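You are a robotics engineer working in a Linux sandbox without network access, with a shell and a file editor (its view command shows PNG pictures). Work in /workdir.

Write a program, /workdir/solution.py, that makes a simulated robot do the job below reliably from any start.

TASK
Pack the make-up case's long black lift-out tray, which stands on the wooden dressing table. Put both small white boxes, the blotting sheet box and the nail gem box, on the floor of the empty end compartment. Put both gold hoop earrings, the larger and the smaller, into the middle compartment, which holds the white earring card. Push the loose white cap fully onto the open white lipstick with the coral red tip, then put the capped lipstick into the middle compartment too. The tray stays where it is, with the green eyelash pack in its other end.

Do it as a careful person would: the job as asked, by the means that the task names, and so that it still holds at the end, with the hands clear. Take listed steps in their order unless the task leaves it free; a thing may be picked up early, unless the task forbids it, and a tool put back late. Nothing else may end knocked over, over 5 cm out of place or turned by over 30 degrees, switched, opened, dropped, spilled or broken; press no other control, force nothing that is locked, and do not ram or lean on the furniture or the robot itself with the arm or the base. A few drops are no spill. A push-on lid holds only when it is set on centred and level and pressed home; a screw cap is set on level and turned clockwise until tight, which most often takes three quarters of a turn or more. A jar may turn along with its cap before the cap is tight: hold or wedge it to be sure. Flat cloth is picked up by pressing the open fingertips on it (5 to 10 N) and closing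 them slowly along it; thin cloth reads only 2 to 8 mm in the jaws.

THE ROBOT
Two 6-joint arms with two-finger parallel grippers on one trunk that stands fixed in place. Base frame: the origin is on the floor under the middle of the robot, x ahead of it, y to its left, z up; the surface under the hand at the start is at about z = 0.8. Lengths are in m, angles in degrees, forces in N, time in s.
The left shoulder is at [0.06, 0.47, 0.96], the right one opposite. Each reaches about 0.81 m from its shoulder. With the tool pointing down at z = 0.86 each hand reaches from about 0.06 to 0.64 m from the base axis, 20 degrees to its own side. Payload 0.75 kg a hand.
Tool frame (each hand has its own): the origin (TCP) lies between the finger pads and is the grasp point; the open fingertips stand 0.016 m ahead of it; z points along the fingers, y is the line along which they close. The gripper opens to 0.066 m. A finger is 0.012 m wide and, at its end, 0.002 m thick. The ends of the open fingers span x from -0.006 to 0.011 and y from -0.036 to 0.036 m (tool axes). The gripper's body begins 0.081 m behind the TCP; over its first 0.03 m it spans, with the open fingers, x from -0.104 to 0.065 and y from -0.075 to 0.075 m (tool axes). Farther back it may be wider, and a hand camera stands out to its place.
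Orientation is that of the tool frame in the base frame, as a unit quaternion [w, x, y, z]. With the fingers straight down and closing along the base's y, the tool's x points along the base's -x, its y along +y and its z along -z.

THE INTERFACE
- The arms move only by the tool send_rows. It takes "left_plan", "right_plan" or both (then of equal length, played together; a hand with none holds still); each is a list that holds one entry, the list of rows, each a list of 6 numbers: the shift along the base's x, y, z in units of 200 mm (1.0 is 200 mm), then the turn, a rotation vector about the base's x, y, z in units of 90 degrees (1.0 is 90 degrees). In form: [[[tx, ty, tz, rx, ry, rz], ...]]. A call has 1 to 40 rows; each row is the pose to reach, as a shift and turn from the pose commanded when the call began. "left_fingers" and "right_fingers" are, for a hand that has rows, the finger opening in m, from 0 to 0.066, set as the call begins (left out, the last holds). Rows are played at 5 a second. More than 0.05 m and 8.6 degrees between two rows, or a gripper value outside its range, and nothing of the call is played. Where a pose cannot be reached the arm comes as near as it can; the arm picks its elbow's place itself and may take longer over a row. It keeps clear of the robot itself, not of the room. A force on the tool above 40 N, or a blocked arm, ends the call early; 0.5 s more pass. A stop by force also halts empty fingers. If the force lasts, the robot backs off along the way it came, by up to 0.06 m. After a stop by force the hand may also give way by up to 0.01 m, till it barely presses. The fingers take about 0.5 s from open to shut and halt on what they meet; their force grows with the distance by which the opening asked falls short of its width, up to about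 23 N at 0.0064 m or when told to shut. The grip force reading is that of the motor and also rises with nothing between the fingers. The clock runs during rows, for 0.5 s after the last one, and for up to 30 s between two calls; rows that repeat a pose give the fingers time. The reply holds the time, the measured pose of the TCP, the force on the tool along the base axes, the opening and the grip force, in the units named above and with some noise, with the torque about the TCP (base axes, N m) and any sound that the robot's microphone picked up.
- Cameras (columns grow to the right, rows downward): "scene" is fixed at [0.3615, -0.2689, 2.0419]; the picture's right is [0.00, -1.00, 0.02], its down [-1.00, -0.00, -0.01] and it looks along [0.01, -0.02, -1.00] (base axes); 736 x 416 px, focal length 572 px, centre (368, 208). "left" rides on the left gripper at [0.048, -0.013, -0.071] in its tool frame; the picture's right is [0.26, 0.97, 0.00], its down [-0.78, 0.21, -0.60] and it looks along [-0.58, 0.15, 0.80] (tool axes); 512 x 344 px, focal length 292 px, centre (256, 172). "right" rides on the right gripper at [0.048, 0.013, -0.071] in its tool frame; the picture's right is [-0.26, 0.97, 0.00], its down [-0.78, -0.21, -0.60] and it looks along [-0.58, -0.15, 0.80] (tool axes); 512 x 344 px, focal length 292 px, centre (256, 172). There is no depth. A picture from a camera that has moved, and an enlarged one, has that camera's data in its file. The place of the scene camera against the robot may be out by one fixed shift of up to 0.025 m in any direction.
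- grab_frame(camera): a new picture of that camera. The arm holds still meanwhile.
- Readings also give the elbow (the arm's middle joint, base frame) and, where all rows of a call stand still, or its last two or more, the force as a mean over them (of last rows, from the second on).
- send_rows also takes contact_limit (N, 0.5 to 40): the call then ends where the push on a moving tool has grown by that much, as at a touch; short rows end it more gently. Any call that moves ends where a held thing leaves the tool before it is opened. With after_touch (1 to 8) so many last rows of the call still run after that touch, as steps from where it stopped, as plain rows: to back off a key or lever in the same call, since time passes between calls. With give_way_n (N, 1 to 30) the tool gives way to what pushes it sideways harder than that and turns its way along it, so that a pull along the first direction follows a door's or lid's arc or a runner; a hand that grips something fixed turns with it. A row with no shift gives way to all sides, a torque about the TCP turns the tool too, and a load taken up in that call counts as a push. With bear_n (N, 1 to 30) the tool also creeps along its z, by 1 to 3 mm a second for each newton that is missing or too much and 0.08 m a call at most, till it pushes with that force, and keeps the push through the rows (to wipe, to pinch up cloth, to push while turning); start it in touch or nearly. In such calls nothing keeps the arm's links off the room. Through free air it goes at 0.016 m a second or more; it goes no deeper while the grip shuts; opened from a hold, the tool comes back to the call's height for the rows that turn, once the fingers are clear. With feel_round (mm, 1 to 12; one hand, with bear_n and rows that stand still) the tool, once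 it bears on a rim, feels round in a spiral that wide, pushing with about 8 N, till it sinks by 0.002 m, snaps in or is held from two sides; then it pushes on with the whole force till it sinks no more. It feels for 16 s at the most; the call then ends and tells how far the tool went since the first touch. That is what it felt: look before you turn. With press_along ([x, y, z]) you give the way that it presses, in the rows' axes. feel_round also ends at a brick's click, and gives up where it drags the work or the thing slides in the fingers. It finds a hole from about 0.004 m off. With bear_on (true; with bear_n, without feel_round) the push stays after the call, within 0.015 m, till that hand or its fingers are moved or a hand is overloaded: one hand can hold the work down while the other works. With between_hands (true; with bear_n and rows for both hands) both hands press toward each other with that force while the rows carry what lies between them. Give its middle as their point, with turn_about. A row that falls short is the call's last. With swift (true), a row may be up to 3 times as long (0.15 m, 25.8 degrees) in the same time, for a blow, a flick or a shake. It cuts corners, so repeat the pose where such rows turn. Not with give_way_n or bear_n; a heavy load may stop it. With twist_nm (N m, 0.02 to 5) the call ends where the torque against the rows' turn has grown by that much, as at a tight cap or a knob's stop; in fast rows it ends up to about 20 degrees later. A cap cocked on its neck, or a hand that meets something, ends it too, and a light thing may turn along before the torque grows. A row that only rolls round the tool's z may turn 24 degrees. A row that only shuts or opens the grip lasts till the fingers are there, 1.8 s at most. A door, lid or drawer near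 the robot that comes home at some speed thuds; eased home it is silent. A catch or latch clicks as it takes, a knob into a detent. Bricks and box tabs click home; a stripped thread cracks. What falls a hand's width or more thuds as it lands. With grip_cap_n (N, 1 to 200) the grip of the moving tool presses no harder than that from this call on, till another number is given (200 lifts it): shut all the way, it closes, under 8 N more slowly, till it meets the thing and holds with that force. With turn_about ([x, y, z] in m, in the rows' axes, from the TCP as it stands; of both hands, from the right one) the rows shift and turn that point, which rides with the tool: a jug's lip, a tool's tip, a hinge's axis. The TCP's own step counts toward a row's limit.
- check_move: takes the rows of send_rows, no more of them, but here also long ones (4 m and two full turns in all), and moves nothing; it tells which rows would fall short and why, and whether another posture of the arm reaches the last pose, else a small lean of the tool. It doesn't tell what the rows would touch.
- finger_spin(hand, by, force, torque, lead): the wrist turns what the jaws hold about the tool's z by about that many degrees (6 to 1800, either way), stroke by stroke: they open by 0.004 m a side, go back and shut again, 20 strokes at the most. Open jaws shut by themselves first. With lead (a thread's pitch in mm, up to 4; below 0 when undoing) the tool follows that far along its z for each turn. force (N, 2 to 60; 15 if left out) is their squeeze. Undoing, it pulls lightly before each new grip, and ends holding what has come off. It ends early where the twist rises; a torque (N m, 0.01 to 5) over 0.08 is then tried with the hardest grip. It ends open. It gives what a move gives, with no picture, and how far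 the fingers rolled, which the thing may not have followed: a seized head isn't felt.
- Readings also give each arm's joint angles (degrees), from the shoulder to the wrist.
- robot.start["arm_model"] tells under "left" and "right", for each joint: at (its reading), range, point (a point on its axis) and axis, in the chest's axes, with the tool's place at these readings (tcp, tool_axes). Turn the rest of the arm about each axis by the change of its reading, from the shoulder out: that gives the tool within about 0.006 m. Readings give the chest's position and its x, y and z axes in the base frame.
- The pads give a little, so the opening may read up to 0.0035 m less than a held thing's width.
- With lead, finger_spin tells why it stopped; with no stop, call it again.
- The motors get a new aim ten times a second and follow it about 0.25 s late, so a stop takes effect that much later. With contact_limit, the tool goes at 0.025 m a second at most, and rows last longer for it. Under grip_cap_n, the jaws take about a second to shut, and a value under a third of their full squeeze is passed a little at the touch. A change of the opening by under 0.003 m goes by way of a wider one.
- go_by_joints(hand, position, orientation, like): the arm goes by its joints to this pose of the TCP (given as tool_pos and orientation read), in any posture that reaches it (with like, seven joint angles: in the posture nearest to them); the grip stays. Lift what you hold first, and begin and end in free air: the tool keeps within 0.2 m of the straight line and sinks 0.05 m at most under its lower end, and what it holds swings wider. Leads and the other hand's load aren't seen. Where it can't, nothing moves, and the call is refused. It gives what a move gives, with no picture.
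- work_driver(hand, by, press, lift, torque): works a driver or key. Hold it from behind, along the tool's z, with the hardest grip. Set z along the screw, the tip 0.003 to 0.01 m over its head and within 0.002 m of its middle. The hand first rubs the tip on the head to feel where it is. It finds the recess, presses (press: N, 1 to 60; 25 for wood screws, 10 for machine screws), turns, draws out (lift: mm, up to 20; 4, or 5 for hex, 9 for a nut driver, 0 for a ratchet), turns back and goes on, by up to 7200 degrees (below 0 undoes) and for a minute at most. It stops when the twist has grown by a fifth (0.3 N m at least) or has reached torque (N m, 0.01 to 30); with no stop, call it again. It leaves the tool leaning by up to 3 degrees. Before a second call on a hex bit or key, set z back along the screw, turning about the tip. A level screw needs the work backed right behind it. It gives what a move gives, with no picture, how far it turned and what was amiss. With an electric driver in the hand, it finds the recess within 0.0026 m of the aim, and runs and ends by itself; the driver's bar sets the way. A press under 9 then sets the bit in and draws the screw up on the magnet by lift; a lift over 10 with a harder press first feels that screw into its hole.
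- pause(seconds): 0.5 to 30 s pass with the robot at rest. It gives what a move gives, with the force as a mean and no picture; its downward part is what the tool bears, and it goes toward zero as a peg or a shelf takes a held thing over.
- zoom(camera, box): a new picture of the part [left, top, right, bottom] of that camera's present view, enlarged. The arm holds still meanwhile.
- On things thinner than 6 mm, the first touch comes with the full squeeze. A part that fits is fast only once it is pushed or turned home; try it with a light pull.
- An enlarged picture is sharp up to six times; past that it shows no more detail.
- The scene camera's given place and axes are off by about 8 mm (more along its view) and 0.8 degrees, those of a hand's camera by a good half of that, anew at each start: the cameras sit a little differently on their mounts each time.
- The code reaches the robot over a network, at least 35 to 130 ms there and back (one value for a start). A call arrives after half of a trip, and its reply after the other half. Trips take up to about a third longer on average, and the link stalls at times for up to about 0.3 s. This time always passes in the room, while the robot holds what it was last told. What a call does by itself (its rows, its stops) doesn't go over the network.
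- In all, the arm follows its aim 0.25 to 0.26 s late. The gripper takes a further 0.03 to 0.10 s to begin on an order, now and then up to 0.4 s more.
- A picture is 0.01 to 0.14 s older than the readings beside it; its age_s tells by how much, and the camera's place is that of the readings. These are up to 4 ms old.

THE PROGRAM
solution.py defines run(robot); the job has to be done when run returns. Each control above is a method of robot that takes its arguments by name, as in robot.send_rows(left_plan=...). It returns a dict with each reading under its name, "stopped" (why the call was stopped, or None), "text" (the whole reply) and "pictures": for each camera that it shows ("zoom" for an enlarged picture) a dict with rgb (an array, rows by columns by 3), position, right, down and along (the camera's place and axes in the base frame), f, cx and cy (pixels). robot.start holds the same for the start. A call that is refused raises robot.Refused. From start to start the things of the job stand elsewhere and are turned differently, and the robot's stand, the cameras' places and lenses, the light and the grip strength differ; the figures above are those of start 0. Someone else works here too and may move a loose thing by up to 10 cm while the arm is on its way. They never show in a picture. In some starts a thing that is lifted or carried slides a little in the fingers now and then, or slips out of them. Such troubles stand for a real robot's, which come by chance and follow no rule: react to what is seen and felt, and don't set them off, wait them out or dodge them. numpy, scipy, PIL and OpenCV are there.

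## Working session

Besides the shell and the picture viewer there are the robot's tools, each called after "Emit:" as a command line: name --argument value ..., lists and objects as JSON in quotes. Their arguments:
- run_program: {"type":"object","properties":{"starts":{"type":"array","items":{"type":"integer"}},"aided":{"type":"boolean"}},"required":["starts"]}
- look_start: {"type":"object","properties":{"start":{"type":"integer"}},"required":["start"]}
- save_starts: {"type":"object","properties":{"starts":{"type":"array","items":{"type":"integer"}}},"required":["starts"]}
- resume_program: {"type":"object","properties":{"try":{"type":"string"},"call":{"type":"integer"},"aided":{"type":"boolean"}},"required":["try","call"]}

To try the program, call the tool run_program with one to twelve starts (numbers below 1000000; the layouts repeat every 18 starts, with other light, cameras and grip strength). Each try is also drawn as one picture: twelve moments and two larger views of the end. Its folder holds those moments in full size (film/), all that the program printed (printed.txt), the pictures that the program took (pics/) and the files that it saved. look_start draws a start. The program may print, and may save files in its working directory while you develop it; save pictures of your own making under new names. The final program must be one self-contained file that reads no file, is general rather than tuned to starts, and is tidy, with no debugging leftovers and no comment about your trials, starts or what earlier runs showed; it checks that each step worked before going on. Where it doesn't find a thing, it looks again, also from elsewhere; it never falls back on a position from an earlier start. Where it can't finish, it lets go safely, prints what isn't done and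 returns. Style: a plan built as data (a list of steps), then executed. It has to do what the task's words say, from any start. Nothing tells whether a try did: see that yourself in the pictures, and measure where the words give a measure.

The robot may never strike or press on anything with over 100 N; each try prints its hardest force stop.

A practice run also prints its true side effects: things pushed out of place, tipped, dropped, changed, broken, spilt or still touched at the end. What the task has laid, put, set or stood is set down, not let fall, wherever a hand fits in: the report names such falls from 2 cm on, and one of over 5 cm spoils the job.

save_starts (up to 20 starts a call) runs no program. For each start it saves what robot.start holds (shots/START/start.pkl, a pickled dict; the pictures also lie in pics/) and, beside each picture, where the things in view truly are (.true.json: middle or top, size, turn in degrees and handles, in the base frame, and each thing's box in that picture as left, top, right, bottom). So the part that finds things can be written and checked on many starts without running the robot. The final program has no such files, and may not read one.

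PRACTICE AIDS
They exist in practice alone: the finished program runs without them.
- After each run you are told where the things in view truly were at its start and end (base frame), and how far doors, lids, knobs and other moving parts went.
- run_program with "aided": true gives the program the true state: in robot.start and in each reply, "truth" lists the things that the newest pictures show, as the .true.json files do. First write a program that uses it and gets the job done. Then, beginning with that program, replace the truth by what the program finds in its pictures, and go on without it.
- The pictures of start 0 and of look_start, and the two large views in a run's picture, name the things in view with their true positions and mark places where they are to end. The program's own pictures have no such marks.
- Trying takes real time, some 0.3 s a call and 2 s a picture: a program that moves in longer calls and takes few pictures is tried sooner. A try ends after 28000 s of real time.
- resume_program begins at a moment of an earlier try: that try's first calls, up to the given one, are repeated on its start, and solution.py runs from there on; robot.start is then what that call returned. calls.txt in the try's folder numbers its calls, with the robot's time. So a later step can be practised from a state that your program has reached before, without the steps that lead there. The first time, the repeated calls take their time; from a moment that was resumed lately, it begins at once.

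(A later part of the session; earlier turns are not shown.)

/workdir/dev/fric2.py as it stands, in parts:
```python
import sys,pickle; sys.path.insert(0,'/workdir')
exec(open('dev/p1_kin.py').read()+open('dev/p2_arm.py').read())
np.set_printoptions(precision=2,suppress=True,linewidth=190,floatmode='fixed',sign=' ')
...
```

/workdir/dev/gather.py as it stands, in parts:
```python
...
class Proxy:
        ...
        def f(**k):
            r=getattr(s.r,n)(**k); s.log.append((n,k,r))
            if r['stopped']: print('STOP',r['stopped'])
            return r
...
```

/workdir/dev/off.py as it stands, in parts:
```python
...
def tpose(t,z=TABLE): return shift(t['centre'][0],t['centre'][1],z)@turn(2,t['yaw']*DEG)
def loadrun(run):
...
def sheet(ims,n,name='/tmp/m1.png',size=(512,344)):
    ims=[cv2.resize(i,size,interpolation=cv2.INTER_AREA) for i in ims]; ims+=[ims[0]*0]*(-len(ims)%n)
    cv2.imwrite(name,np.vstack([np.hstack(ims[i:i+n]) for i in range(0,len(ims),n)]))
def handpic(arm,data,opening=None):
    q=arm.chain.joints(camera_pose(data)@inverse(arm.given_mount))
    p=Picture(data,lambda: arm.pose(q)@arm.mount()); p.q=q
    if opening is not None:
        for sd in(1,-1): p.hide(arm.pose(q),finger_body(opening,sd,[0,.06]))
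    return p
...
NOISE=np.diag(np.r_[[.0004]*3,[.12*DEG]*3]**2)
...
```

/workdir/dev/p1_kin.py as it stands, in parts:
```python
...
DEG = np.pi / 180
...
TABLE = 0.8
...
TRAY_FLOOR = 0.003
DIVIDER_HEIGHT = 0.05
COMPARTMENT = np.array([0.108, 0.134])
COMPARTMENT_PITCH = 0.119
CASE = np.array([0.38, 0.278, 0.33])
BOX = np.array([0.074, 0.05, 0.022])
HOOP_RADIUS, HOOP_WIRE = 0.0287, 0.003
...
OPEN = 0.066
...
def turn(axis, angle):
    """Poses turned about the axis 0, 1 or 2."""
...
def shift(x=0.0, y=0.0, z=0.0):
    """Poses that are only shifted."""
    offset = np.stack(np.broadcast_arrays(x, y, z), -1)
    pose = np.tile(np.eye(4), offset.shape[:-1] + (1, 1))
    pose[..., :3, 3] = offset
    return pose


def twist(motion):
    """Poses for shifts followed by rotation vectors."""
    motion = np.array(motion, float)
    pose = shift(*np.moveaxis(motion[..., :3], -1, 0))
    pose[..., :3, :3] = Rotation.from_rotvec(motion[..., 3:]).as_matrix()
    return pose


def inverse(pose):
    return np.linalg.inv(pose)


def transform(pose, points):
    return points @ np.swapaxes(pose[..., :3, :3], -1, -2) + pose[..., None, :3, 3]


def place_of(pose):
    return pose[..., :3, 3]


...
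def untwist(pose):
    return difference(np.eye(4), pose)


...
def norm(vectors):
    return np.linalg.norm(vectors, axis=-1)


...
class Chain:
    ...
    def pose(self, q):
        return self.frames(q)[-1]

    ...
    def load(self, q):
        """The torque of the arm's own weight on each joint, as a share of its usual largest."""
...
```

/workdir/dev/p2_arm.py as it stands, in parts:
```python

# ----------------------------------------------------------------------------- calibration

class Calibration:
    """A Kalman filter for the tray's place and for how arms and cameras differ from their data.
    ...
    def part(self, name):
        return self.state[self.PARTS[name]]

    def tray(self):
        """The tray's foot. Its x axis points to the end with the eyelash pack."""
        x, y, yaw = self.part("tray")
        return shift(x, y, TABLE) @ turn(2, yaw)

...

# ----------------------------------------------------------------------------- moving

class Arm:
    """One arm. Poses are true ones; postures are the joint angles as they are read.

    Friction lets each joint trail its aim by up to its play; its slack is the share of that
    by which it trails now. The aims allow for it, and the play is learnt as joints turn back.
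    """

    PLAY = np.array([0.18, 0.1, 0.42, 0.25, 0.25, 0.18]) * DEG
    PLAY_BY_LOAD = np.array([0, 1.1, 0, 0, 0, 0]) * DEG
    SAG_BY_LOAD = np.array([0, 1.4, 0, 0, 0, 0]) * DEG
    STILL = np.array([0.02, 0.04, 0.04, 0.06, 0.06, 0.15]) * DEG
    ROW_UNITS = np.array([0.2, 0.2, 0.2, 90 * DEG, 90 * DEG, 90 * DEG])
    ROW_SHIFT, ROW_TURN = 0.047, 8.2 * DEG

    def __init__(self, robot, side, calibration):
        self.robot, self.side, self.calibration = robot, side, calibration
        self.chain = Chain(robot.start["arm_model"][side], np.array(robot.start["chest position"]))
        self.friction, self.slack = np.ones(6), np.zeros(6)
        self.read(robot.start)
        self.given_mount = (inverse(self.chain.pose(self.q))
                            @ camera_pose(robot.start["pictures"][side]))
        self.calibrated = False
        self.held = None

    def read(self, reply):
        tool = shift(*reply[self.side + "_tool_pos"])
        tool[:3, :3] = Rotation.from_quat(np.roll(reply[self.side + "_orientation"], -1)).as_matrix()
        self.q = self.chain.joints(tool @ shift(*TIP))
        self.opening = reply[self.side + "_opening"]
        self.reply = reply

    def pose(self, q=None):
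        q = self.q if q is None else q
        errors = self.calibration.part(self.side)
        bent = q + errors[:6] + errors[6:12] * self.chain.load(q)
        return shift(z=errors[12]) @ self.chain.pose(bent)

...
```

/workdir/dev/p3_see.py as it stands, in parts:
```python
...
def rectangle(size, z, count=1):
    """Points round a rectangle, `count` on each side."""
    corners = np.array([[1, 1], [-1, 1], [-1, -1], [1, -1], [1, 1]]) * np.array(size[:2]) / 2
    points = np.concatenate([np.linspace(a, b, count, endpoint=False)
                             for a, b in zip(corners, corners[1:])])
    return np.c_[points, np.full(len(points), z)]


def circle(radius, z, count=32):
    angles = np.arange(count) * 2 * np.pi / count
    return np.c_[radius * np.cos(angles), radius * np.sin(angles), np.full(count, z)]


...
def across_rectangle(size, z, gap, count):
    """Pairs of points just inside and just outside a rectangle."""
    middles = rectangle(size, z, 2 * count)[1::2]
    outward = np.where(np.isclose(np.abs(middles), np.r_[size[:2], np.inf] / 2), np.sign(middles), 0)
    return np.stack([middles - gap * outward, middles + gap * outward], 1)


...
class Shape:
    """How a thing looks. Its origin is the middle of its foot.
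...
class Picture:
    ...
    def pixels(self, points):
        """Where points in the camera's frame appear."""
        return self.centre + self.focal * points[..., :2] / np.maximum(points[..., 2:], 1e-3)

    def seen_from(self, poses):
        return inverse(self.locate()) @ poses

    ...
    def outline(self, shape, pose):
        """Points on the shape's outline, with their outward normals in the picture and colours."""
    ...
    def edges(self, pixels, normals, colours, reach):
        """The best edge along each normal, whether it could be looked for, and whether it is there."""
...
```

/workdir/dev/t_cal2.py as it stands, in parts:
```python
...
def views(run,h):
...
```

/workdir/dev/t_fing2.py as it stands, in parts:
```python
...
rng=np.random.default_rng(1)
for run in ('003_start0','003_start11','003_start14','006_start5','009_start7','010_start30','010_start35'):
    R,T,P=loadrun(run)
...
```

```bash
cd /workdir/dev; cat > t_cal4.py <<'E'
from off import *
out=pickle.load(open('/tmp/views.pkl','rb'))
for key in [('010_start30','right'),('010_start35','left'),('003_start11','left')]:
    c,gm,tt,F,V,x0=out[key]
    Q=np.array([v[0] for v in V]); LD=np.array([c.load(q) for q in Q]); W=[np.linalg.cholesky(inverse(v[2]+NOISE/9)).T for v in V]; WF=np.linalg.cholesky(inverse(F[1]+NOISE/16)).T
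    def res(x,split=False):
        q=Q+x[:6]+x[6:12]*LD; m=gm@twist(x[13:19]); cam=shift(z=x[12])@c.pose(q)@m
        e=[untwist(inverse(inverse(k)@tt@twist([*x[19:21],0,0,0,x[21]]))@v[1]) for k,v in zip(cam,V)]; r=[w@k for k,w in zip(e,W)]
        if split: return e,r
        return np.r_[np.concatenate(r),WF@untwist(m@F[0]),x[:19]/Calibration.ARM,x[19:]/[.0004,.0004,.005]]
    r=least_squares(res,np.r_[x0,0,0,0],x_scale='jac',max_nfev=12,loss='soft_l1'); print(key,r.x[:12]/DEG,r.x[12:]*1e3)
    for q,e,w,v in zip(Q,*res(r.x,True),V): print((q/DEG).round(),e[:3]*1e3,e[3:]/DEG,'%.0f'%norm(w),np.sqrt(np.diag(v[2]))[:3]*1e3,np.sqrt(np.diag(v[2]))[3:]/DEG)
E
python t_cal4.py
```

```text
('010_start30', 'right') [-0.55 -0.83 -0.04  3.33 -1.45 -1.19 -0.    0.45 -0.14 -0.14  0.01  0.38] [-4.27  1.91 -0.91 -3.38 -1.58 -0.86 -1.76 -3.34  2.   13.82]
[51. 36. 66.  0. 78. -5.] [ 1.35 -0.09 -2.32] [-0.18  1.42 -0.31] 15 [1.39 0.51 0.67] [0.71 0.46 0.32]
[ 37. -11. 121.   5.  42. -56.] [-0.9   1.1  -0.42] [ 1.03  0.13 -0.03] 4 [2.61 0.68 0.91] [0.6  0.24 0.09]
[  63.   54.   28.  -19.  106. -162.] [-1.59  0.54  1.16] [-0.11  0.35 -0.08] 4 [2.2  0.9  0.63] [1.61 0.33 0.11]
[  16.   23.   83.   28.   81. -154.] [-0.18 -0.7   0.1 ] [ 0.16 -0.23  0.27] 7 [0.51 0.55 0.6 ] [0.31 0.16 0.12]
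[  53.   24.   87.   -5.   50. -166.] [7.62 0.2  0.69] [ 0.05  0.43 -0.11] 19 [1.33 0.62 0.46] [1.19 0.37 0.16]
[  50.   42.   56.    0.   82. -141.] [ 3.89 -1.87 -2.03] [ 0.04  0.09 -0.07] 20 [6.27 5.03 6.25] [1.   1.13 0.91]
[ 39.  20.  79.  -1.  82. -92.] [-0.08  0.27  0.51] [ 0.21 -0.31 -0.01] 3 [0.24 0.77 0.74] [1.18 0.14 0.08]
[ 56.   4. 101. -16.  61. 141.] [ 3.3   1.7  -6.31] [ 0.39  0.11 -0.03] 11 [0.6  0.65 1.84] [0.79 1.02 0.29]
[ 68.  62.  24. -19.  88. 161.] [-1.08  1.86 -2.11] [2.53 0.53 0.07] 8 [0.17 0.59 0.61] [0.99 0.09 0.05]
[ 25.  26.  73.  19.  87. 163.] [0.04 0.   1.05] [0.18 0.07 0.1 ] 4 [0.43 1.92 2.42] [1.55 0.42 0.34]
[ 52.  43.  55.   0.  82. 146.] [-9.66  0.58  0.66] [0.12 0.31 0.07] 26 [0.67 0.19 0.25] [0.36 0.18 0.08]
[ 43.  23.  86.   0.  72. 107.] [-0.23  0.04  1.44] [-0.16  0.4   0.09] 3 [0.29 0.35 0.85] [0.51 0.49 0.23]
[ 21.   3. 106.  29.  63.  55.] [ 1.46 -0.58 -3.55] [ 0.46 -1.68  0.21] 6 [0.63 1.29 1.79] [1.66 0.59 0.18]
[ 54.  14. 101. -21.  62.  -7.] [-0.88  2.31 -3.99] [ 0.22  1.27 -0.1 ] 17 [0.14 0.33 0.37] [0.31 0.13 0.13]
[ 68.  59.  30. -20.  90.  -4.] [-3.24  0.72 -7.94] [-0.06  3.27 -0.  ] 15 [0.84 0.62 0.89] [0.97 0.61 0.59]
[ 41.  52.  41.  15. 101. -43.] [1.62 0.73 0.58] [ 0.23 -0.05 -0.07] 5 [0.78 0.21 0.4 ] [0.32 0.21 0.07]
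[42. 16. 84. -0. 81. -0.] [-0.6   0.4   0.43] [-0.11  0.7  -0.14] 5 [0.27 1.39 1.82] [1.57 0.33 0.14]
[ 23.   5. 101.  20.  65. -69.] [0.72 0.55 0.5 ] [ 0.89 -0.16  0.03] 4 [1.68 0.29 0.35] [0.51 0.17 0.07]
[ 42.  23.  90.  17.  53. -53.] [ 7.69  0.27 -2.3 ] [ 3.48  1.37 -0.53] 17 [1.46 0.17 0.25] [0.36 0.27 0.15]
[ 49.  37.  52.   0.  91. -67.] [0.82 0.34 1.86] [ 0.51 -0.2  -0.07] 4 [0.93 0.32 0.51] [0.54 0.48 0.18]
('010_start35', 'left') [-1.09  1.55 -0.73  3.52 -0.79 -2.72 -0.   -0.95  0.48 -0.36  0.13  0.05] [ 0.62 -3.3   3.41  0.33 11.21  2.77 -6.   -0.9  -0.18 -1.34]
[-58.  27.  73.  -1.  59.   3.] [ 0.08  1.34 -1.43] [0.7  0.22 0.37] 3 [0.43 1.05 1.35] [0.99 0.15 0.13]
[-58.  60.  24.  -0.  96.  33.] [-0.15  1.51  0.1 ] [3.79 0.25 0.06] 11 [0.16 0.2  0.18] [0.4  0.08 0.05]
[ -69.   53.   41.   19.   80. -160.] [0.96 0.24 0.76] [ 0.37  0.13 -0.18] 5 [0.41 0.3  1.91] [0.42 0.92 0.19]
[ -64.   34.   75.   10.   45. -155.] [ 0.07  0.01 -0.92] [ 0.89  0.08 -0.22] 3 [0.57 0.39 2.03] [0.73 1.01 0.19]
[ -52.   38.   54.  -13.   72. -139.] [1.09 0.82 3.57] [ 1.04 -1.08 -0.17] 4 [0.59 0.66 1.73] [1.44 0.87 0.27]
[ -49.   51.   32.  -19.   91. -109.] [0.2  0.91 2.49] [ 0.84 -0.32 -0.19] 5 [0.66 0.55 2.16] [1.17 0.89 0.23]
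[-70.  38.  57.  16.  74. -56.] [-1.54 -2.35 -3.44] [ 1.02  2.44 -0.33] 6 [1.43 7.3  6.75] [1.67 0.58 0.43]
[-58.  53.  44. -17.  59. -10.] [-2.81  1.39 -1.25] [ 2.49 -0.24  0.05] 12 [1.61 0.4  0.48] [0.43 0.19 0.16]
[-65.  46.  52.  16.  70. 127.] [ 0.79 -0.83  2.54] [ 1.46 -1.45 -0.4 ] 5 [2.29 3.65 9.05] [1.44 1.06 0.4 ]
[-49.  55.  37. -20.  82. 163.] [0.99 0.71 2.  ] [ 0.99 -2.47 -0.02] 17 [1.22 7.06 6.99] [1.66 0.39 0.35]
[-52.  27.  76. -13.  52. 162.] [ 0.56 -0.51  0.74] [ 0.44 -0.76  0.31] 6 [1.65 4.25 8.97] [1.63 0.67 0.31]
[-50.  37.  56. -14.  72. 134.] [ 0.22 -3.1  -1.25] [-3.64  0.08 -0.05] 10 [0.27 0.37 0.42] [0.46 0.13 0.1 ]
[-46.  48.  39. -19.  88.  75.] [ 0.09 -2.23 -0.83] [-3.14  0.06  0.03] 9 [0.3  0.32 0.34] [0.43 0.11 0.06]
[-68.  37.  58.  16.  74.  36.] [-0.82  2.79 -2.73] [ 3.21 -0.22  0.15] 11 [1.57 0.46 0.59] [0.46 0.18 0.07]
[-69.  51.  43.  20.  83.   5.] [ 0.41  3.86 -3.51] [ 3.55 -0.33 -0.03] 14 [0.17 0.31 0.34] [0.34 0.12 0.12]
[-50.  38.  55. -17.  76. -32.] [-0.63  1.35 -1.29] [0.53 0.3  0.24] 3 [1.2  4.65 8.85] [1.69 0.78 0.3 ]
[-57.  37.  68.  -7.  56. -69.] [-0.2   0.88 -0.61] [ 0.3  -0.05  0.06] 2 [0.27 0.87 1.22] [1.55 0.41 0.35]
[-71.  54.  42.  13.  59. -78.] [-0.31  1.31 -3.5 ] [-0.52 -2.12 -0.46] 19 [2.81 2.34 2.18] [1.02 0.3  0.37]
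[-71.  56.  36.  20.  86. -86.] [ 0.21 -0.33 -3.33] [0.01 2.1  0.08] 13 [1.1  0.62 0.69] [0.97 0.57 0.72]
[ -66.   42.   60.   12.   63. -129.] [-2.52  0.2  -9.08] [ 0.14  3.41 -0.14] 10 [0.52 0.53 1.1 ] [0.82 0.58 0.37]
('003_start11', 'left') [-0.21  1.27 -0.92  1.1   0.97 -0.59  0.   -0.59 -0.3  -0.16  0.27  0.26] [ -1.12  -1.54   1.26 -10.78   3.74  -9.74  -2.76   0.01  -0.03   9.18]
[-61.  38.  52.  -2.  68. -30.] [ 12.02  16.89 -19.53] [ 3.14 -1.3  -1.26] 29 [2.2  0.82 0.97] [1.14 1.06 0.87]
[-58.  38.  43.  -9.  75. -82.] [ 0.55  3.07 -3.19] [ 3.17 -0.07  0.07] 3 [0.71 1.46 1.92] [1.41 0.37 0.16]
[-63.  39.  41.   6.  83. -68.] [ 0.96 -0.41  2.06] [ 0.16 -0.12  0.03] 5 [1.36 1.17 1.74] [0.83 0.5  0.29]
[-63.  43.  45.   1.  68. -58.] [-1.28 -2.05  0.48] [-1.28 -1.12 -0.12] 4 [1.11 1.15 1.02] [0.76 0.61 0.37]
[-55.  27.  59.   3.  91.   1.] [-0.38  2.18 -3.52] [1.41 0.22 0.08] 2 [0.37 2.52 3.41] [1.5  0.35 0.19]
[-63.  49.  32.  17. 107.  -9.] [ 0.73 -0.39  1.11] [-0.27  0.25  0.28] 2 [0.79 1.36 1.86] [0.85 0.37 0.21]
[-66.  42.  44.  15.  87. -71.] [ 1.4   0.18 -1.75] [-0.39  1.74  0.57] 10 [1.32 0.99 1.29] [0.63 0.41 0.35]
[-59.  41.  37.   6. 100. -83.] [-0.35  0.61 -2.89] [0.02 1.99 0.13] 6 [0.85 0.88 1.35] [0.92 0.71 0.4 ]
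[-63.  44.  30.  10. 100. -66.] [ 0.17 -0.64 -1.37] [0.03 1.29 0.05] 8 [1.12 1.07 1.55] [0.98 0.73 0.48]
[-58.  30.  54.   4.  87. -68.] [-0.44 -0.57 -1.22] [-0.06  1.37  0.01] 7 [0.9  1.36 1.92] [1.14 0.65 0.43]
[-57.  30.  63.   5.  82. -56.] [ 0.56 -0.5   2.04] [-0.13 -0.34 -0.07] 4 [0.85 1.45 1.88] [0.97 0.46 0.35]
[-51.  26.  58.   1.  95. -19.] [-1.08  1.78 -2.77] [0.7  0.78 0.32] 3 [0.71 2.59 3.68] [1.53 0.76 0.19]
[-48.  21.  65.  -9.  82. -48.] [-0.06  1.1  -1.18] [ 1.14 -0.18  0.04] 3 [0.29 1.72 2.34] [1.38 0.39 0.23]
[ -59.   39.   39.    4.   94. -102.] [ 0.21  0.78 -2.46] [0.09 2.3  0.2 ] 5 [0.73 0.74 1.42] [0.81 0.74 0.29]
[-60.  31.  52.   3.  85. -97.] [ 0.13 -0.09 -2.55] [-0.52  2.19  0.29] 5 [0.94 1.06 1.61] [0.89 0.64 0.33]
[-76.  14.  86.  29.  60. -63.] [-0.14 -0.17  0.12] [ 0.1   0.11 -0.04] 2 [0.39 0.64 0.57] [0.34 0.28 0.35]
```

```bash
cd /workdir/dev; cat > v.py <<'E'
from off import *
from t_cal2 import views
a,tt,F,V,cal=views('010_start30','right')
R,T,P=loadrun('010_start30'); D=[p[3] for p in P if p[1]=='right' and p[0]=='cal']
ims=[]
for i in (0,4,10,13,14,18):
    pic=handpic(a,D[i],OPEN); im=cv2.resize(D[i]['rgb'][...,::-1],None,fx=2,fy=2,interpolation=cv2.INTER_CUBIC)
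    pts,nn,cc=pic.outline(TRAY_SHAPE,cal.tray()); px=pic.pixels(transform(pic.seen_from(cal.tray()),pts)); e,iv,f=pic.edges(px,nn,cc,5)
    for u,v,g in zip(px[iv],e[iv],f[iv]):
        cv2.circle(im,tuple(((u*2+.5)*16).astype(int)),20,(0,255,0),-1,cv2.LINE_AA,4)
        if g: cv2.circle(im,tuple(((v*2+.5)*16).astype(int)),16,(0,0,255),-1,cv2.LINE_AA,4)
    ims.append(im)
sheet(ims,2,size=(1024,688))
E
python v.py
```

```text
010_start30 right fingers 0.67 [ 2.18 -0.37 -3.47  5.22  2.8  -1.65] | 12 3 4 1 2 1 1 1 1 1 1 0 1 1 0 0 0 0 0 0 
```

View /tmp/m1.png

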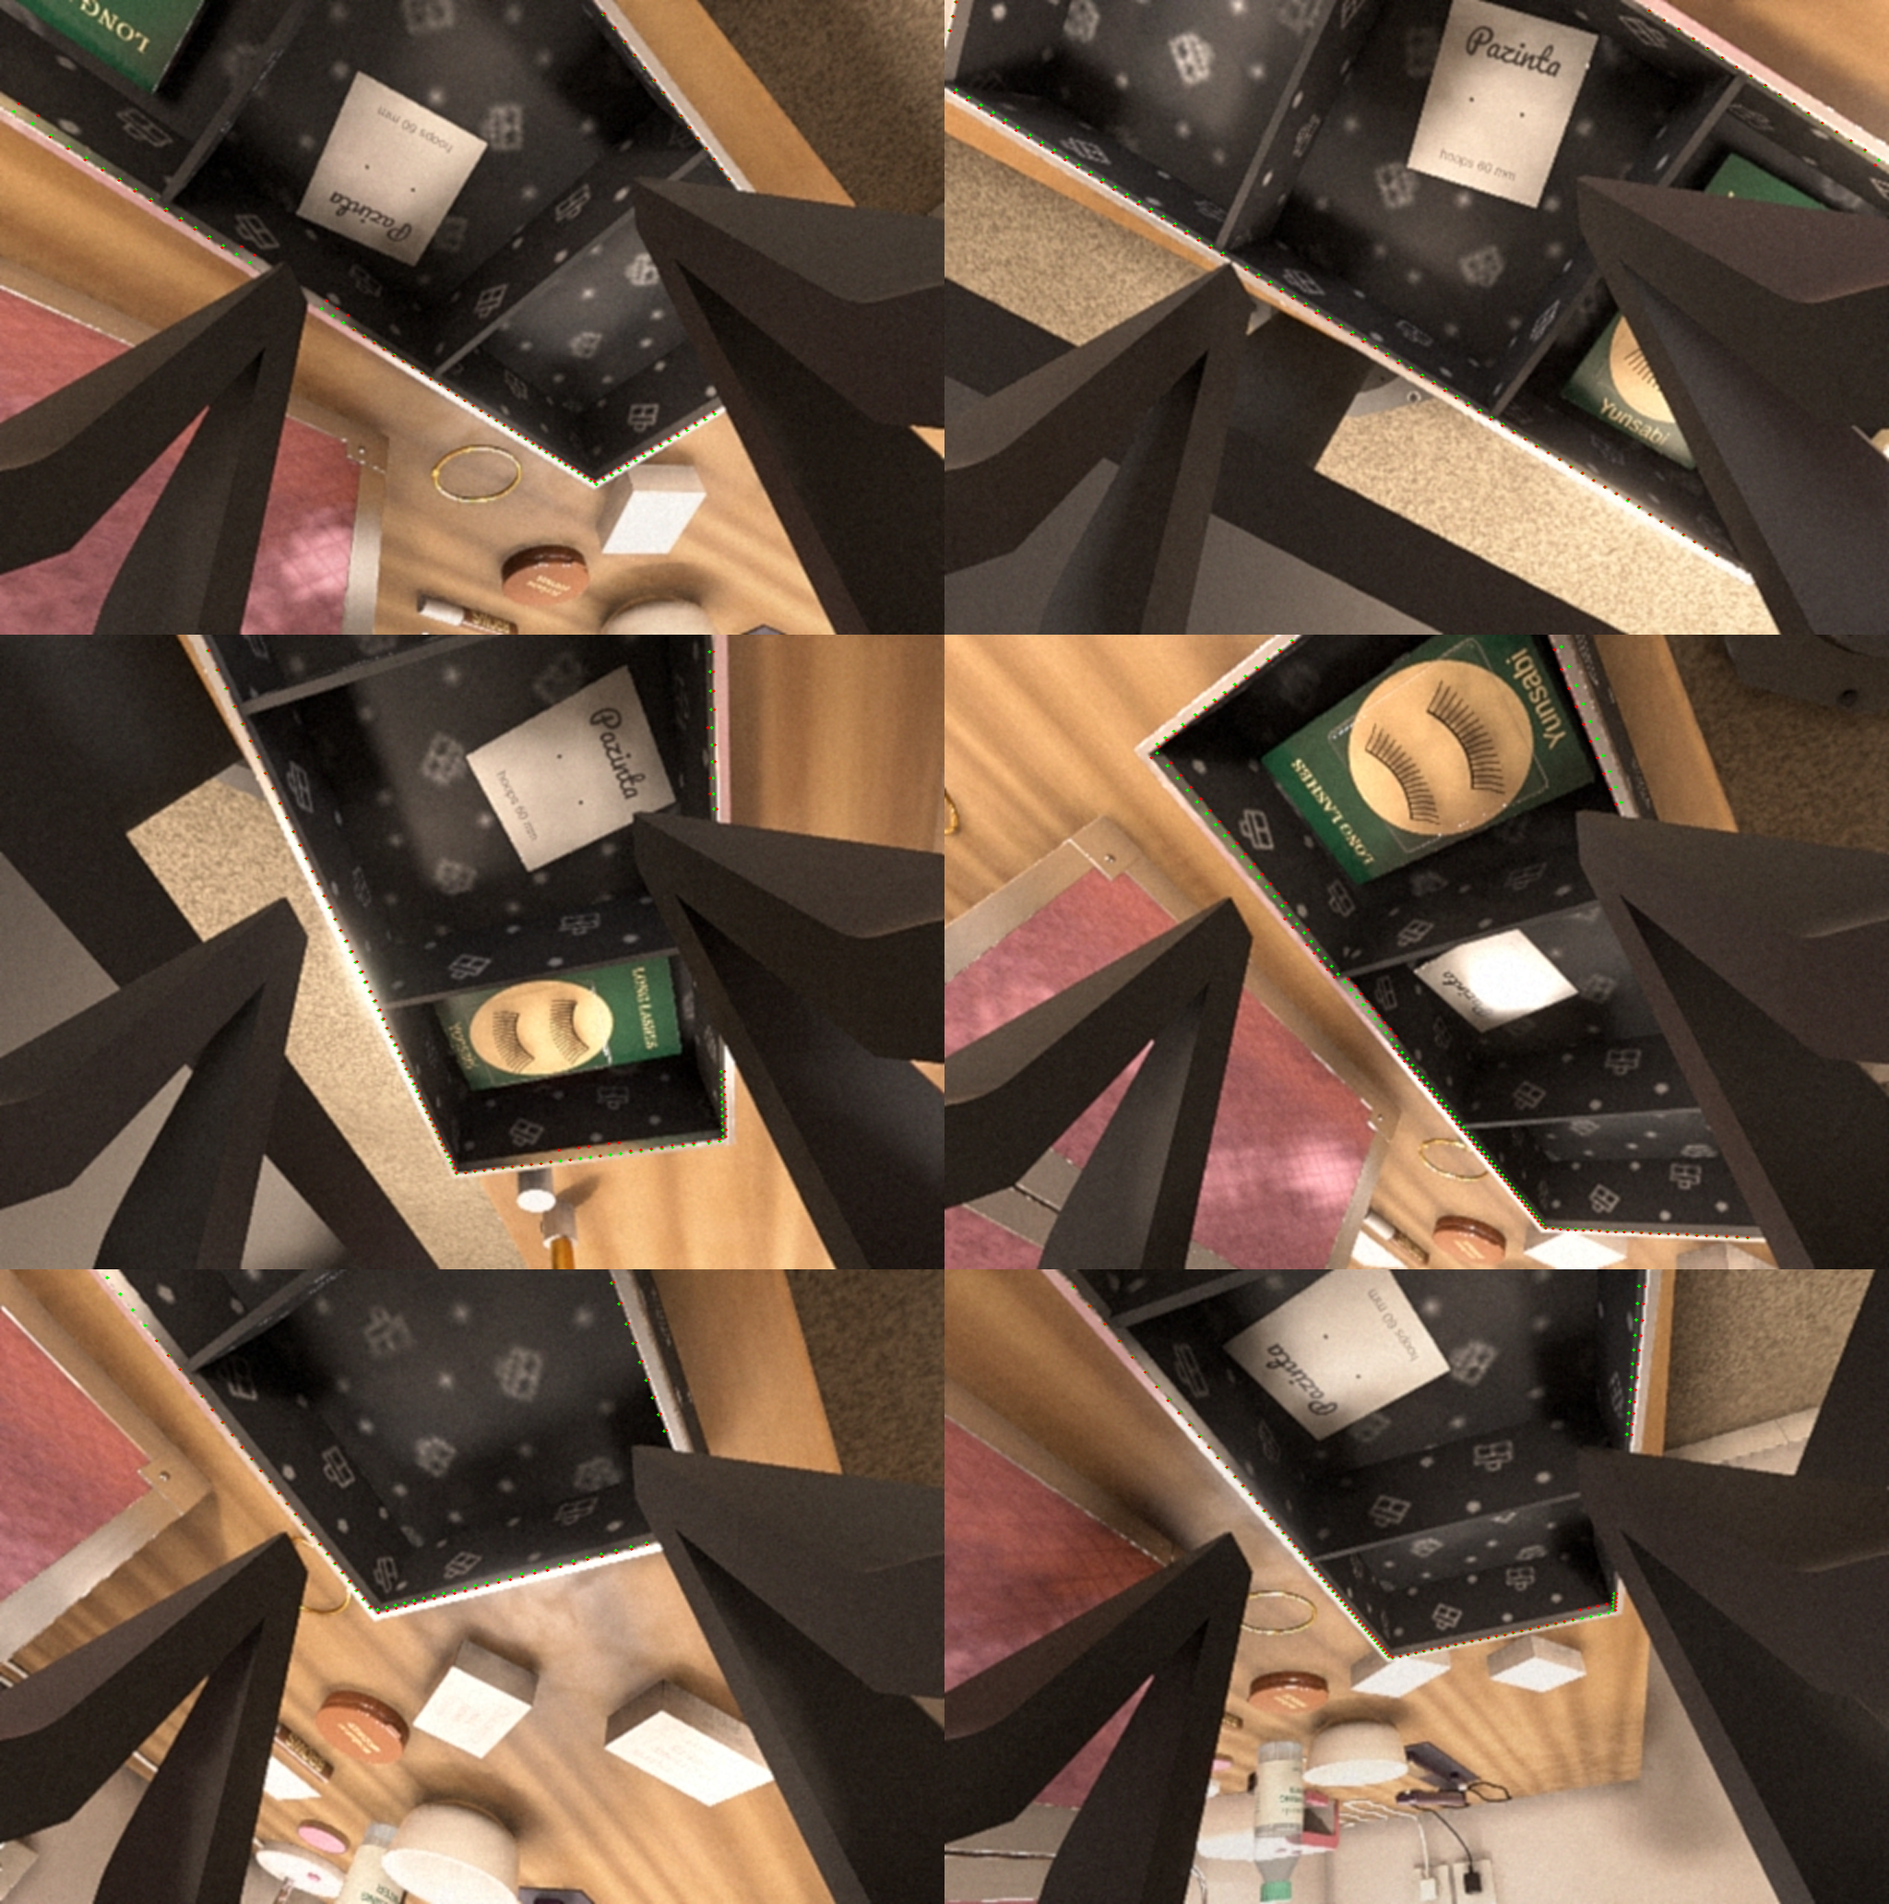

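```bash
cd /workdir/dev; cat > t_cal5.py <<'E'
from off import *
from t_cal2 import views
CARD=np.array([.056,.066,.004])
CARD_SHAPE=Shape(BRIGHT/3,across_rectangle(CARD,CARD[2],.004,4),[(rectangle(CARD,CARD[2],3),BRIGHT/3)],.004,np.arange(18)*10*DEG)
def collect(run,h):
    a,tt,F,V,cal=views(run,h); R,T,P=loadrun(run); D=[p[3] for p in P if p[1]==h and p[0] in('cal','') and not p[2]]
    ct=tpose(T['earring card']); O=[]
    for d in D:
        pic=handpic(a,d,OPEN); o=dict(q=pic.q,pic=pic)
        for nm,sh,ps in(('rim',TRAY_SHAPE,cal.tray()),('card',CARD_SHAPE,ct)):
            s=pic.fit(sh,ps,np.diag([.002]*3+[.005]*3)); pts,nn,cc=pic.outline(sh,s.pose)
            px=pic.pixels(transform(pic.seen_from(s.pose),pts)); e,iv,f=pic.edges(px,nn,cc,5 if nm=='rim' else 2)
            if nm=='card':
                eye=place_of(pic.locate()); W=transform(s.pose,pts); k=(TABLE+.053-W[:,2])/(eye[2]-W[:,2]); hit=transform(inverse(cal.tray()),W+k[:,None]*(eye-W))
                f&=(abs(hit[:,0])<.05)&(abs(hit[:,1])<.063)
            o[nm]=(pts[f],e[f],nn[f])
        O.append(o)
    return a,tt,ct,F,O,cal
for key in [('010_start30','right'),('010_start30','left'),('010_start35','left'),('010_start35','right'),('003_start11','left'),('003_start0','right')]:
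    a,tt,ct,F,O,cal=collect(*key); c=a.chain; Q=np.array([o['q'] for o in O]); LD=np.array([c.load(q) for q in Q]); WF=np.linalg.cholesky(inverse(F[1]+NOISE/16)).T
    def res(x,split=False):
        q=Q+x[:6]+x[6:12]*LD; m=a.given_mount@twist(x[13:19]); cam=inverse(shift(z=x[12])@c.pose(q)@m); out={'rim':[],'card':[]}; hs=[]
        for k,o in zip(cam,O):
            for nm,ps,sc in(('rim',tt@twist([*x[19:21],0,0,0,x[21]]),[1,1,1]),('card',ct@twist([*x[22:24],0,0,0,x[24]]),[1+x[25],1+x[26],1])):
                p,e,n=o[nm]; r=((o['pic'].pixels(transform(k@ps,p*sc))-e)*n).sum(1); out[nm].append(r)
                if split and nm=='rim':
                    r2=((o['pic'].pixels(transform(k@ps,p+[0,0,-.001]))-e)*n).sum(1); sl=r2-r; hs.append(np.c_[sl,r])
        if split: return out,np.concatenate(hs)
        return np.r_[np.concatenate(out['rim'])/10,np.concatenate(out['card'])/1,WF@untwist(m@F[0]),x[:19]/Calibration.ARM,x[19:]/[.0004,.0004,.005,.0004,.0004,.005,.01,.01]]
    r=least_squares(res,np.r_[cal.part(key[1]),np.zeros(8)],x_scale='jac',max_nfev=12,loss='soft_l1'); print(key,r.x[:12]/DEG,r.x[12:]*1e3)
    out,hs=res(r.x,True); print('  card rms',np.array([np.sqrt(np.mean(v**2)) if len(v) else 0 for v in out['card']]).round(1))
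    k=hs[:,0]<-.8; print('  far side implied drop mm',np.histogram(-hs[k,1]/hs[k,0],np.arange(-3,7.1,.5))[0]); k=hs[:,0]>-0.2; print('  near px',np.percentile(hs[k,1],[10,50,90]) if k.any() else '')
E
time python t_cal5.py
```

```text
010_start30 right fingers 0.67 [ 2.18 -0.37 -3.47  5.22  2.8  -1.65] | 12 3 4 1 2 1 1 1 1 1 1 0 1 1 0 0 0 0 0 0 
('010_start30', 'right') [-0.82 -0.05 -0.23  3.47 -1.68 -1.12  0.    0.05  0.23  0.25  0.03  0.11] [ 2.35  2.35 -1.68 -3.69 -1.34 -1.7  -2.1  -1.59  2.98  7.01 -1.65  3.62  6.53  9.65  8.49]
  card rms [0.1 0.2 0.3 0.3 0.2 0.1 0.2 0.  0.4 0.  0.1 0.  0.3 0.2 0.  0.2 0.1 0.2 0.1 0.2]
  far side implied drop mm [ 8  5  6 38 42 55 53  5  6  6  0  0  0  8 24 25 11 23  4  0]
  near px [-1.78 -0.36  0.37]
010_start30 left fingers 0.68 [ -0.2   -1.4   10.41   3.11   0.32 -11.6 ] | 8 5 1 1 2 1 0 0 0 0 0 1 1 0 0 0 0 0 0 0 
('010_start30', 'left') [ 1.86 -0.37 -0.1  -3.57  2.64  2.47  0.   -0.08 -0.23 -0.12 -0.01  0.27] [ -2.22  -0.93  -2.23  10.11  -2.5    2.89 -12.23  -0.07  -0.5   16.79  -0.24   0.05  17.22  11.55  11.12]
  card rms [0.3 0.4 0.4 0.2 0.3 0.3 0.2 0.  0.  0.  0.4 0.1 0.1 0.5 0.3 0.5 0.  0.4 0.2 0.2]
  far side implied drop mm [ 0  4 14 60 73 68 46 17  7  7  0  0  2  5  6 22 30  3  2 10]
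  near px [-0.72  0.15  0.69]
010_start35 left fingers 0.68 [-3.03  4.22  0.61 13.01 -2.75 -7.13] | 7 2 2 2 1 0 0 1 0 1 0 0 0 0 0 0 0 1 0 0 
('010_start35', 'left') [-1.02  1.12 -1.26  3.46 -0.57 -2.69  0.   -0.64  0.98 -0.1   0.07 -0.05] [-0.33 -2.8   3.18 -0.07 12.29  0.65 -6.09 -1.3  -0.22 -0.27 -0.31 -0.06 -0.07  5.85  2.83]
  card rms [0.2 0.1 0.  0.  0.  0.  0.1 0.2 0.2 0.4 0.3 0.3 0.2 0.1 0.1 0.2 0.2 0.2 0.3 0. ]
  far side implied drop mm [ 0  0  4 48 83 65 65 44  6  0  0  0  0  0 14  4 15 32 10  5]
  near px [-2.03 -0.97  0.1 ]
010_start35 right fingers 0.69 [-6.1  -2.58  7.59  9.77  4.55  1.01] | 15 5 10 2 2 1 2 1 1 0 0 1 0 1 0 0 0 0 0 0 
('010_start35', 'right') [ 1.88  0.05  0.12 -3.65 -1.01 -0.5  -0.    0.38 -0.46  0.13  0.02  0.04] [ 1.33 -6.39 -3.16  6.99  9.41  7.52  1.71 -0.1  -0.14  5.93  0.32  0.13  7.6   6.91  6.48]
  card rms [0.2 0.2 0.1 0.1 0.2 0.1 0.  0.  0.  0.2 0.3 0.1 0.  0.  0.3 0.2 0.3 0.2 0.1 0.1]
  far side implied drop mm [  6   8  18  63 112  88  41  20  10   0   0   1   7  30   3  59  48  12   0   0]
  near px [-1.38 -0.06  1.4 ]
003_start11 left fingers 0.68 [ -1.91   1.14 -10.82   2.72  -6.29  -2.37] | 24 14 8 2 2 1 0 1 0 0 1 0 1 1 0 2 
('003_start11', 'left') [-0.26  0.7  -1.6   1.03  0.9  -0.26 -0.   -0.13  0.67 -0.04  0.03 -0.03] [ -0.71  -2.05   0.92 -10.79   1.11  -5.29  -2.65  -0.02  -0.8    3.1   -0.1    0.14   5.66  -1.76  -1.34]
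  card rms [0.2 0.1 0.2 0.2 0.1 0.2 0.1 0.2 0.2 0.2 0.2 0.2 0.2 0.1 0.1 0.2]
  far side implied drop mm [0 0 2 0 2 0 3 0 0 0 0 0 0 5 7 0 0 1 0 0]
  near px [-0.74 -0.15  0.52]
003_start0 right fingers 0.66 [ 3.72 -3.28  3.56  5.53  7.27  0.16] | 3 2 0 2 1 0 1 0 0 0 0 0 0 0 1 0 
('003_start0', 'right') [ 0.23  0.12  0.65 -0.69 -0.18 -0.76 -0.   -0.05 -0.35 -0.01  0.14  0.15] [ 2.79  4.35 -3.57  3.66  2.69  0.69 -0.26 -0.02  1.9  -3.74  0.04  2.16 -1.76  4.19  3.85]
  card rms [0.1 0.2 0.1 0.2 0.  0.  0.2 0.2 0.  0.1 0.2 0.2 0.1 0.2 0.  0.1]
  far side implied drop mm [0 0 1 0 1 4 6 1 5 0 0 0 0 0 0 0 0 0 0 0]
  near px [-1.63 -0.81 -0.26]
real	0m37.519s
user	0m41.434s
sys	0m0.898s
```

```bash
cd /workdir/dev
python - <<'E'
s=open('p2_arm.py').read()
a=s.index('# ----------------------------------------------------------------------------- calibration'); b=s.index('# ----------------------------------------------------------------------------- moving')
s=s[:a]+'''# ----------------------------------------------------------------------------- estimation

class Filter:
    """A Kalman filter whose state has named parts: arms, the scene camera and things.

    A measurement is a pose that was fitted with the prediction and its doubt as the prior.
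    `predict` gives that prediction from the parts with the given names.
    """

    def __init__(self):
        self.parts, self.state, self.covariance = {}, np.zeros(0), np.zeros((0, 0))

    def __getitem__(self, name):
        return self.state[self.parts[name]]

    def restart(self, name, deviations, values=0.0):
        if name not in self.parts:
            self.parts[name] = len(self.state) + np.arange(len(deviations))
            self.state = np.pad(self.state, (0, len(deviations)))
            self.covariance = np.pad(self.covariance, (0, len(deviations)))
        part = self.parts[name]
        self.state[part], self.covariance[part], self.covariance[:, part] = values, 0, 0
        self.loosen(name, deviations)

    def loosen(self, name, deviations):
        self.covariance[self.parts[name], self.parts[name]] += np.square(deviations)

    def slope(self, predict, names):
        """How the predicted pose moves, in its own axes, with each number of the state."""
        back, slope = inverse(predict()), np.zeros((6, len(self.state)))
        for index in np.concatenate([self.parts[name] for name in names]):
            self.state[index] += 1e-5
            slope[:, index] = untwist(back @ predict()) / 1e-5
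            self.state[index] -= 1e-5
        return slope

    def doubt(self, predict, names, noise):
        slope = self.slope(predict, names)
        return slope @ self.covariance @ slope.T + noise

    def update(self, predict, names, noise, pose, covariance):
        before = self.state
        for _ in range(3):
            slope = self.slope(predict, names)
            gain = self.covariance @ slope.T @ inverse(slope @ self.covariance @ slope.T + noise)
            surprise = untwist(inverse(predict()) @ pose) + slope @ (self.state - before)
            self.state = before + gain @ surprise
        keep = np.eye(len(before)) - gain @ slope
        self.covariance = keep @ self.covariance @ keep.T + gain @ (noise + covariance) @ gain.T


'''+s[b:]
s=s.replace('''    def __init__(self, robot, side, calibration):
        self.robot, self.side, self.calibration = robot, side, calibration
''','''    def __init__(self, robot, side, estimate):
        self.robot, self.side, self.estimate = robot, side, estimate
        estimate.restart(side, self.ERRORS)
''')
s=s.replace("self.calibration.part(self.side)","self.estimate[self.side]")
s=s.replace('''    PLAY = np.array([0.18''','''    ERRORS = np.r_[np.full(6, 1.8 * DEG), np.full(6, 0.5 * DEG), 0.002,
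                   np.full(3, 0.005), np.full(3, 0.5 * DEG)]
    PLAY = np.array([0.18''')
s=s.replace('''    """One arm. Poses are true ones; postures are the joint angles as they are read.

''','''    """One arm. Poses are true ones; postures are the joint angles as they are read.

    Its errors are an offset and a sag for each joint, a height, and its camera's shift and turn.
''')
open('p2_arm.py','w').write(s)
s=open('p1_kin.py').read()
s=s.replace("BOX = np.array([0.074","CARD = np.array([0.056, 0.066, 0.001])\nBOX = np.array([0.074").replace("DIVIDER_HEIGHT = 0.05\n","TRIM_HEIGHT = 0.005\n")
open('p1_kin.py','w').write(s)
E
cat > v.py <<'E'
from off import *
ims=[]
for run in ('010_start30','010_start35','009_start7','006_start5'):
    R,T,P=loadrun(run)
    for p in P:
        if p[2] and p[0] in('lipstick side','lipstick','lipstick cap'): ims.append(p[3]['rgb'][...,::-1])
sheet(ims,3)
E
python v.py
```

```text
(no output)
```

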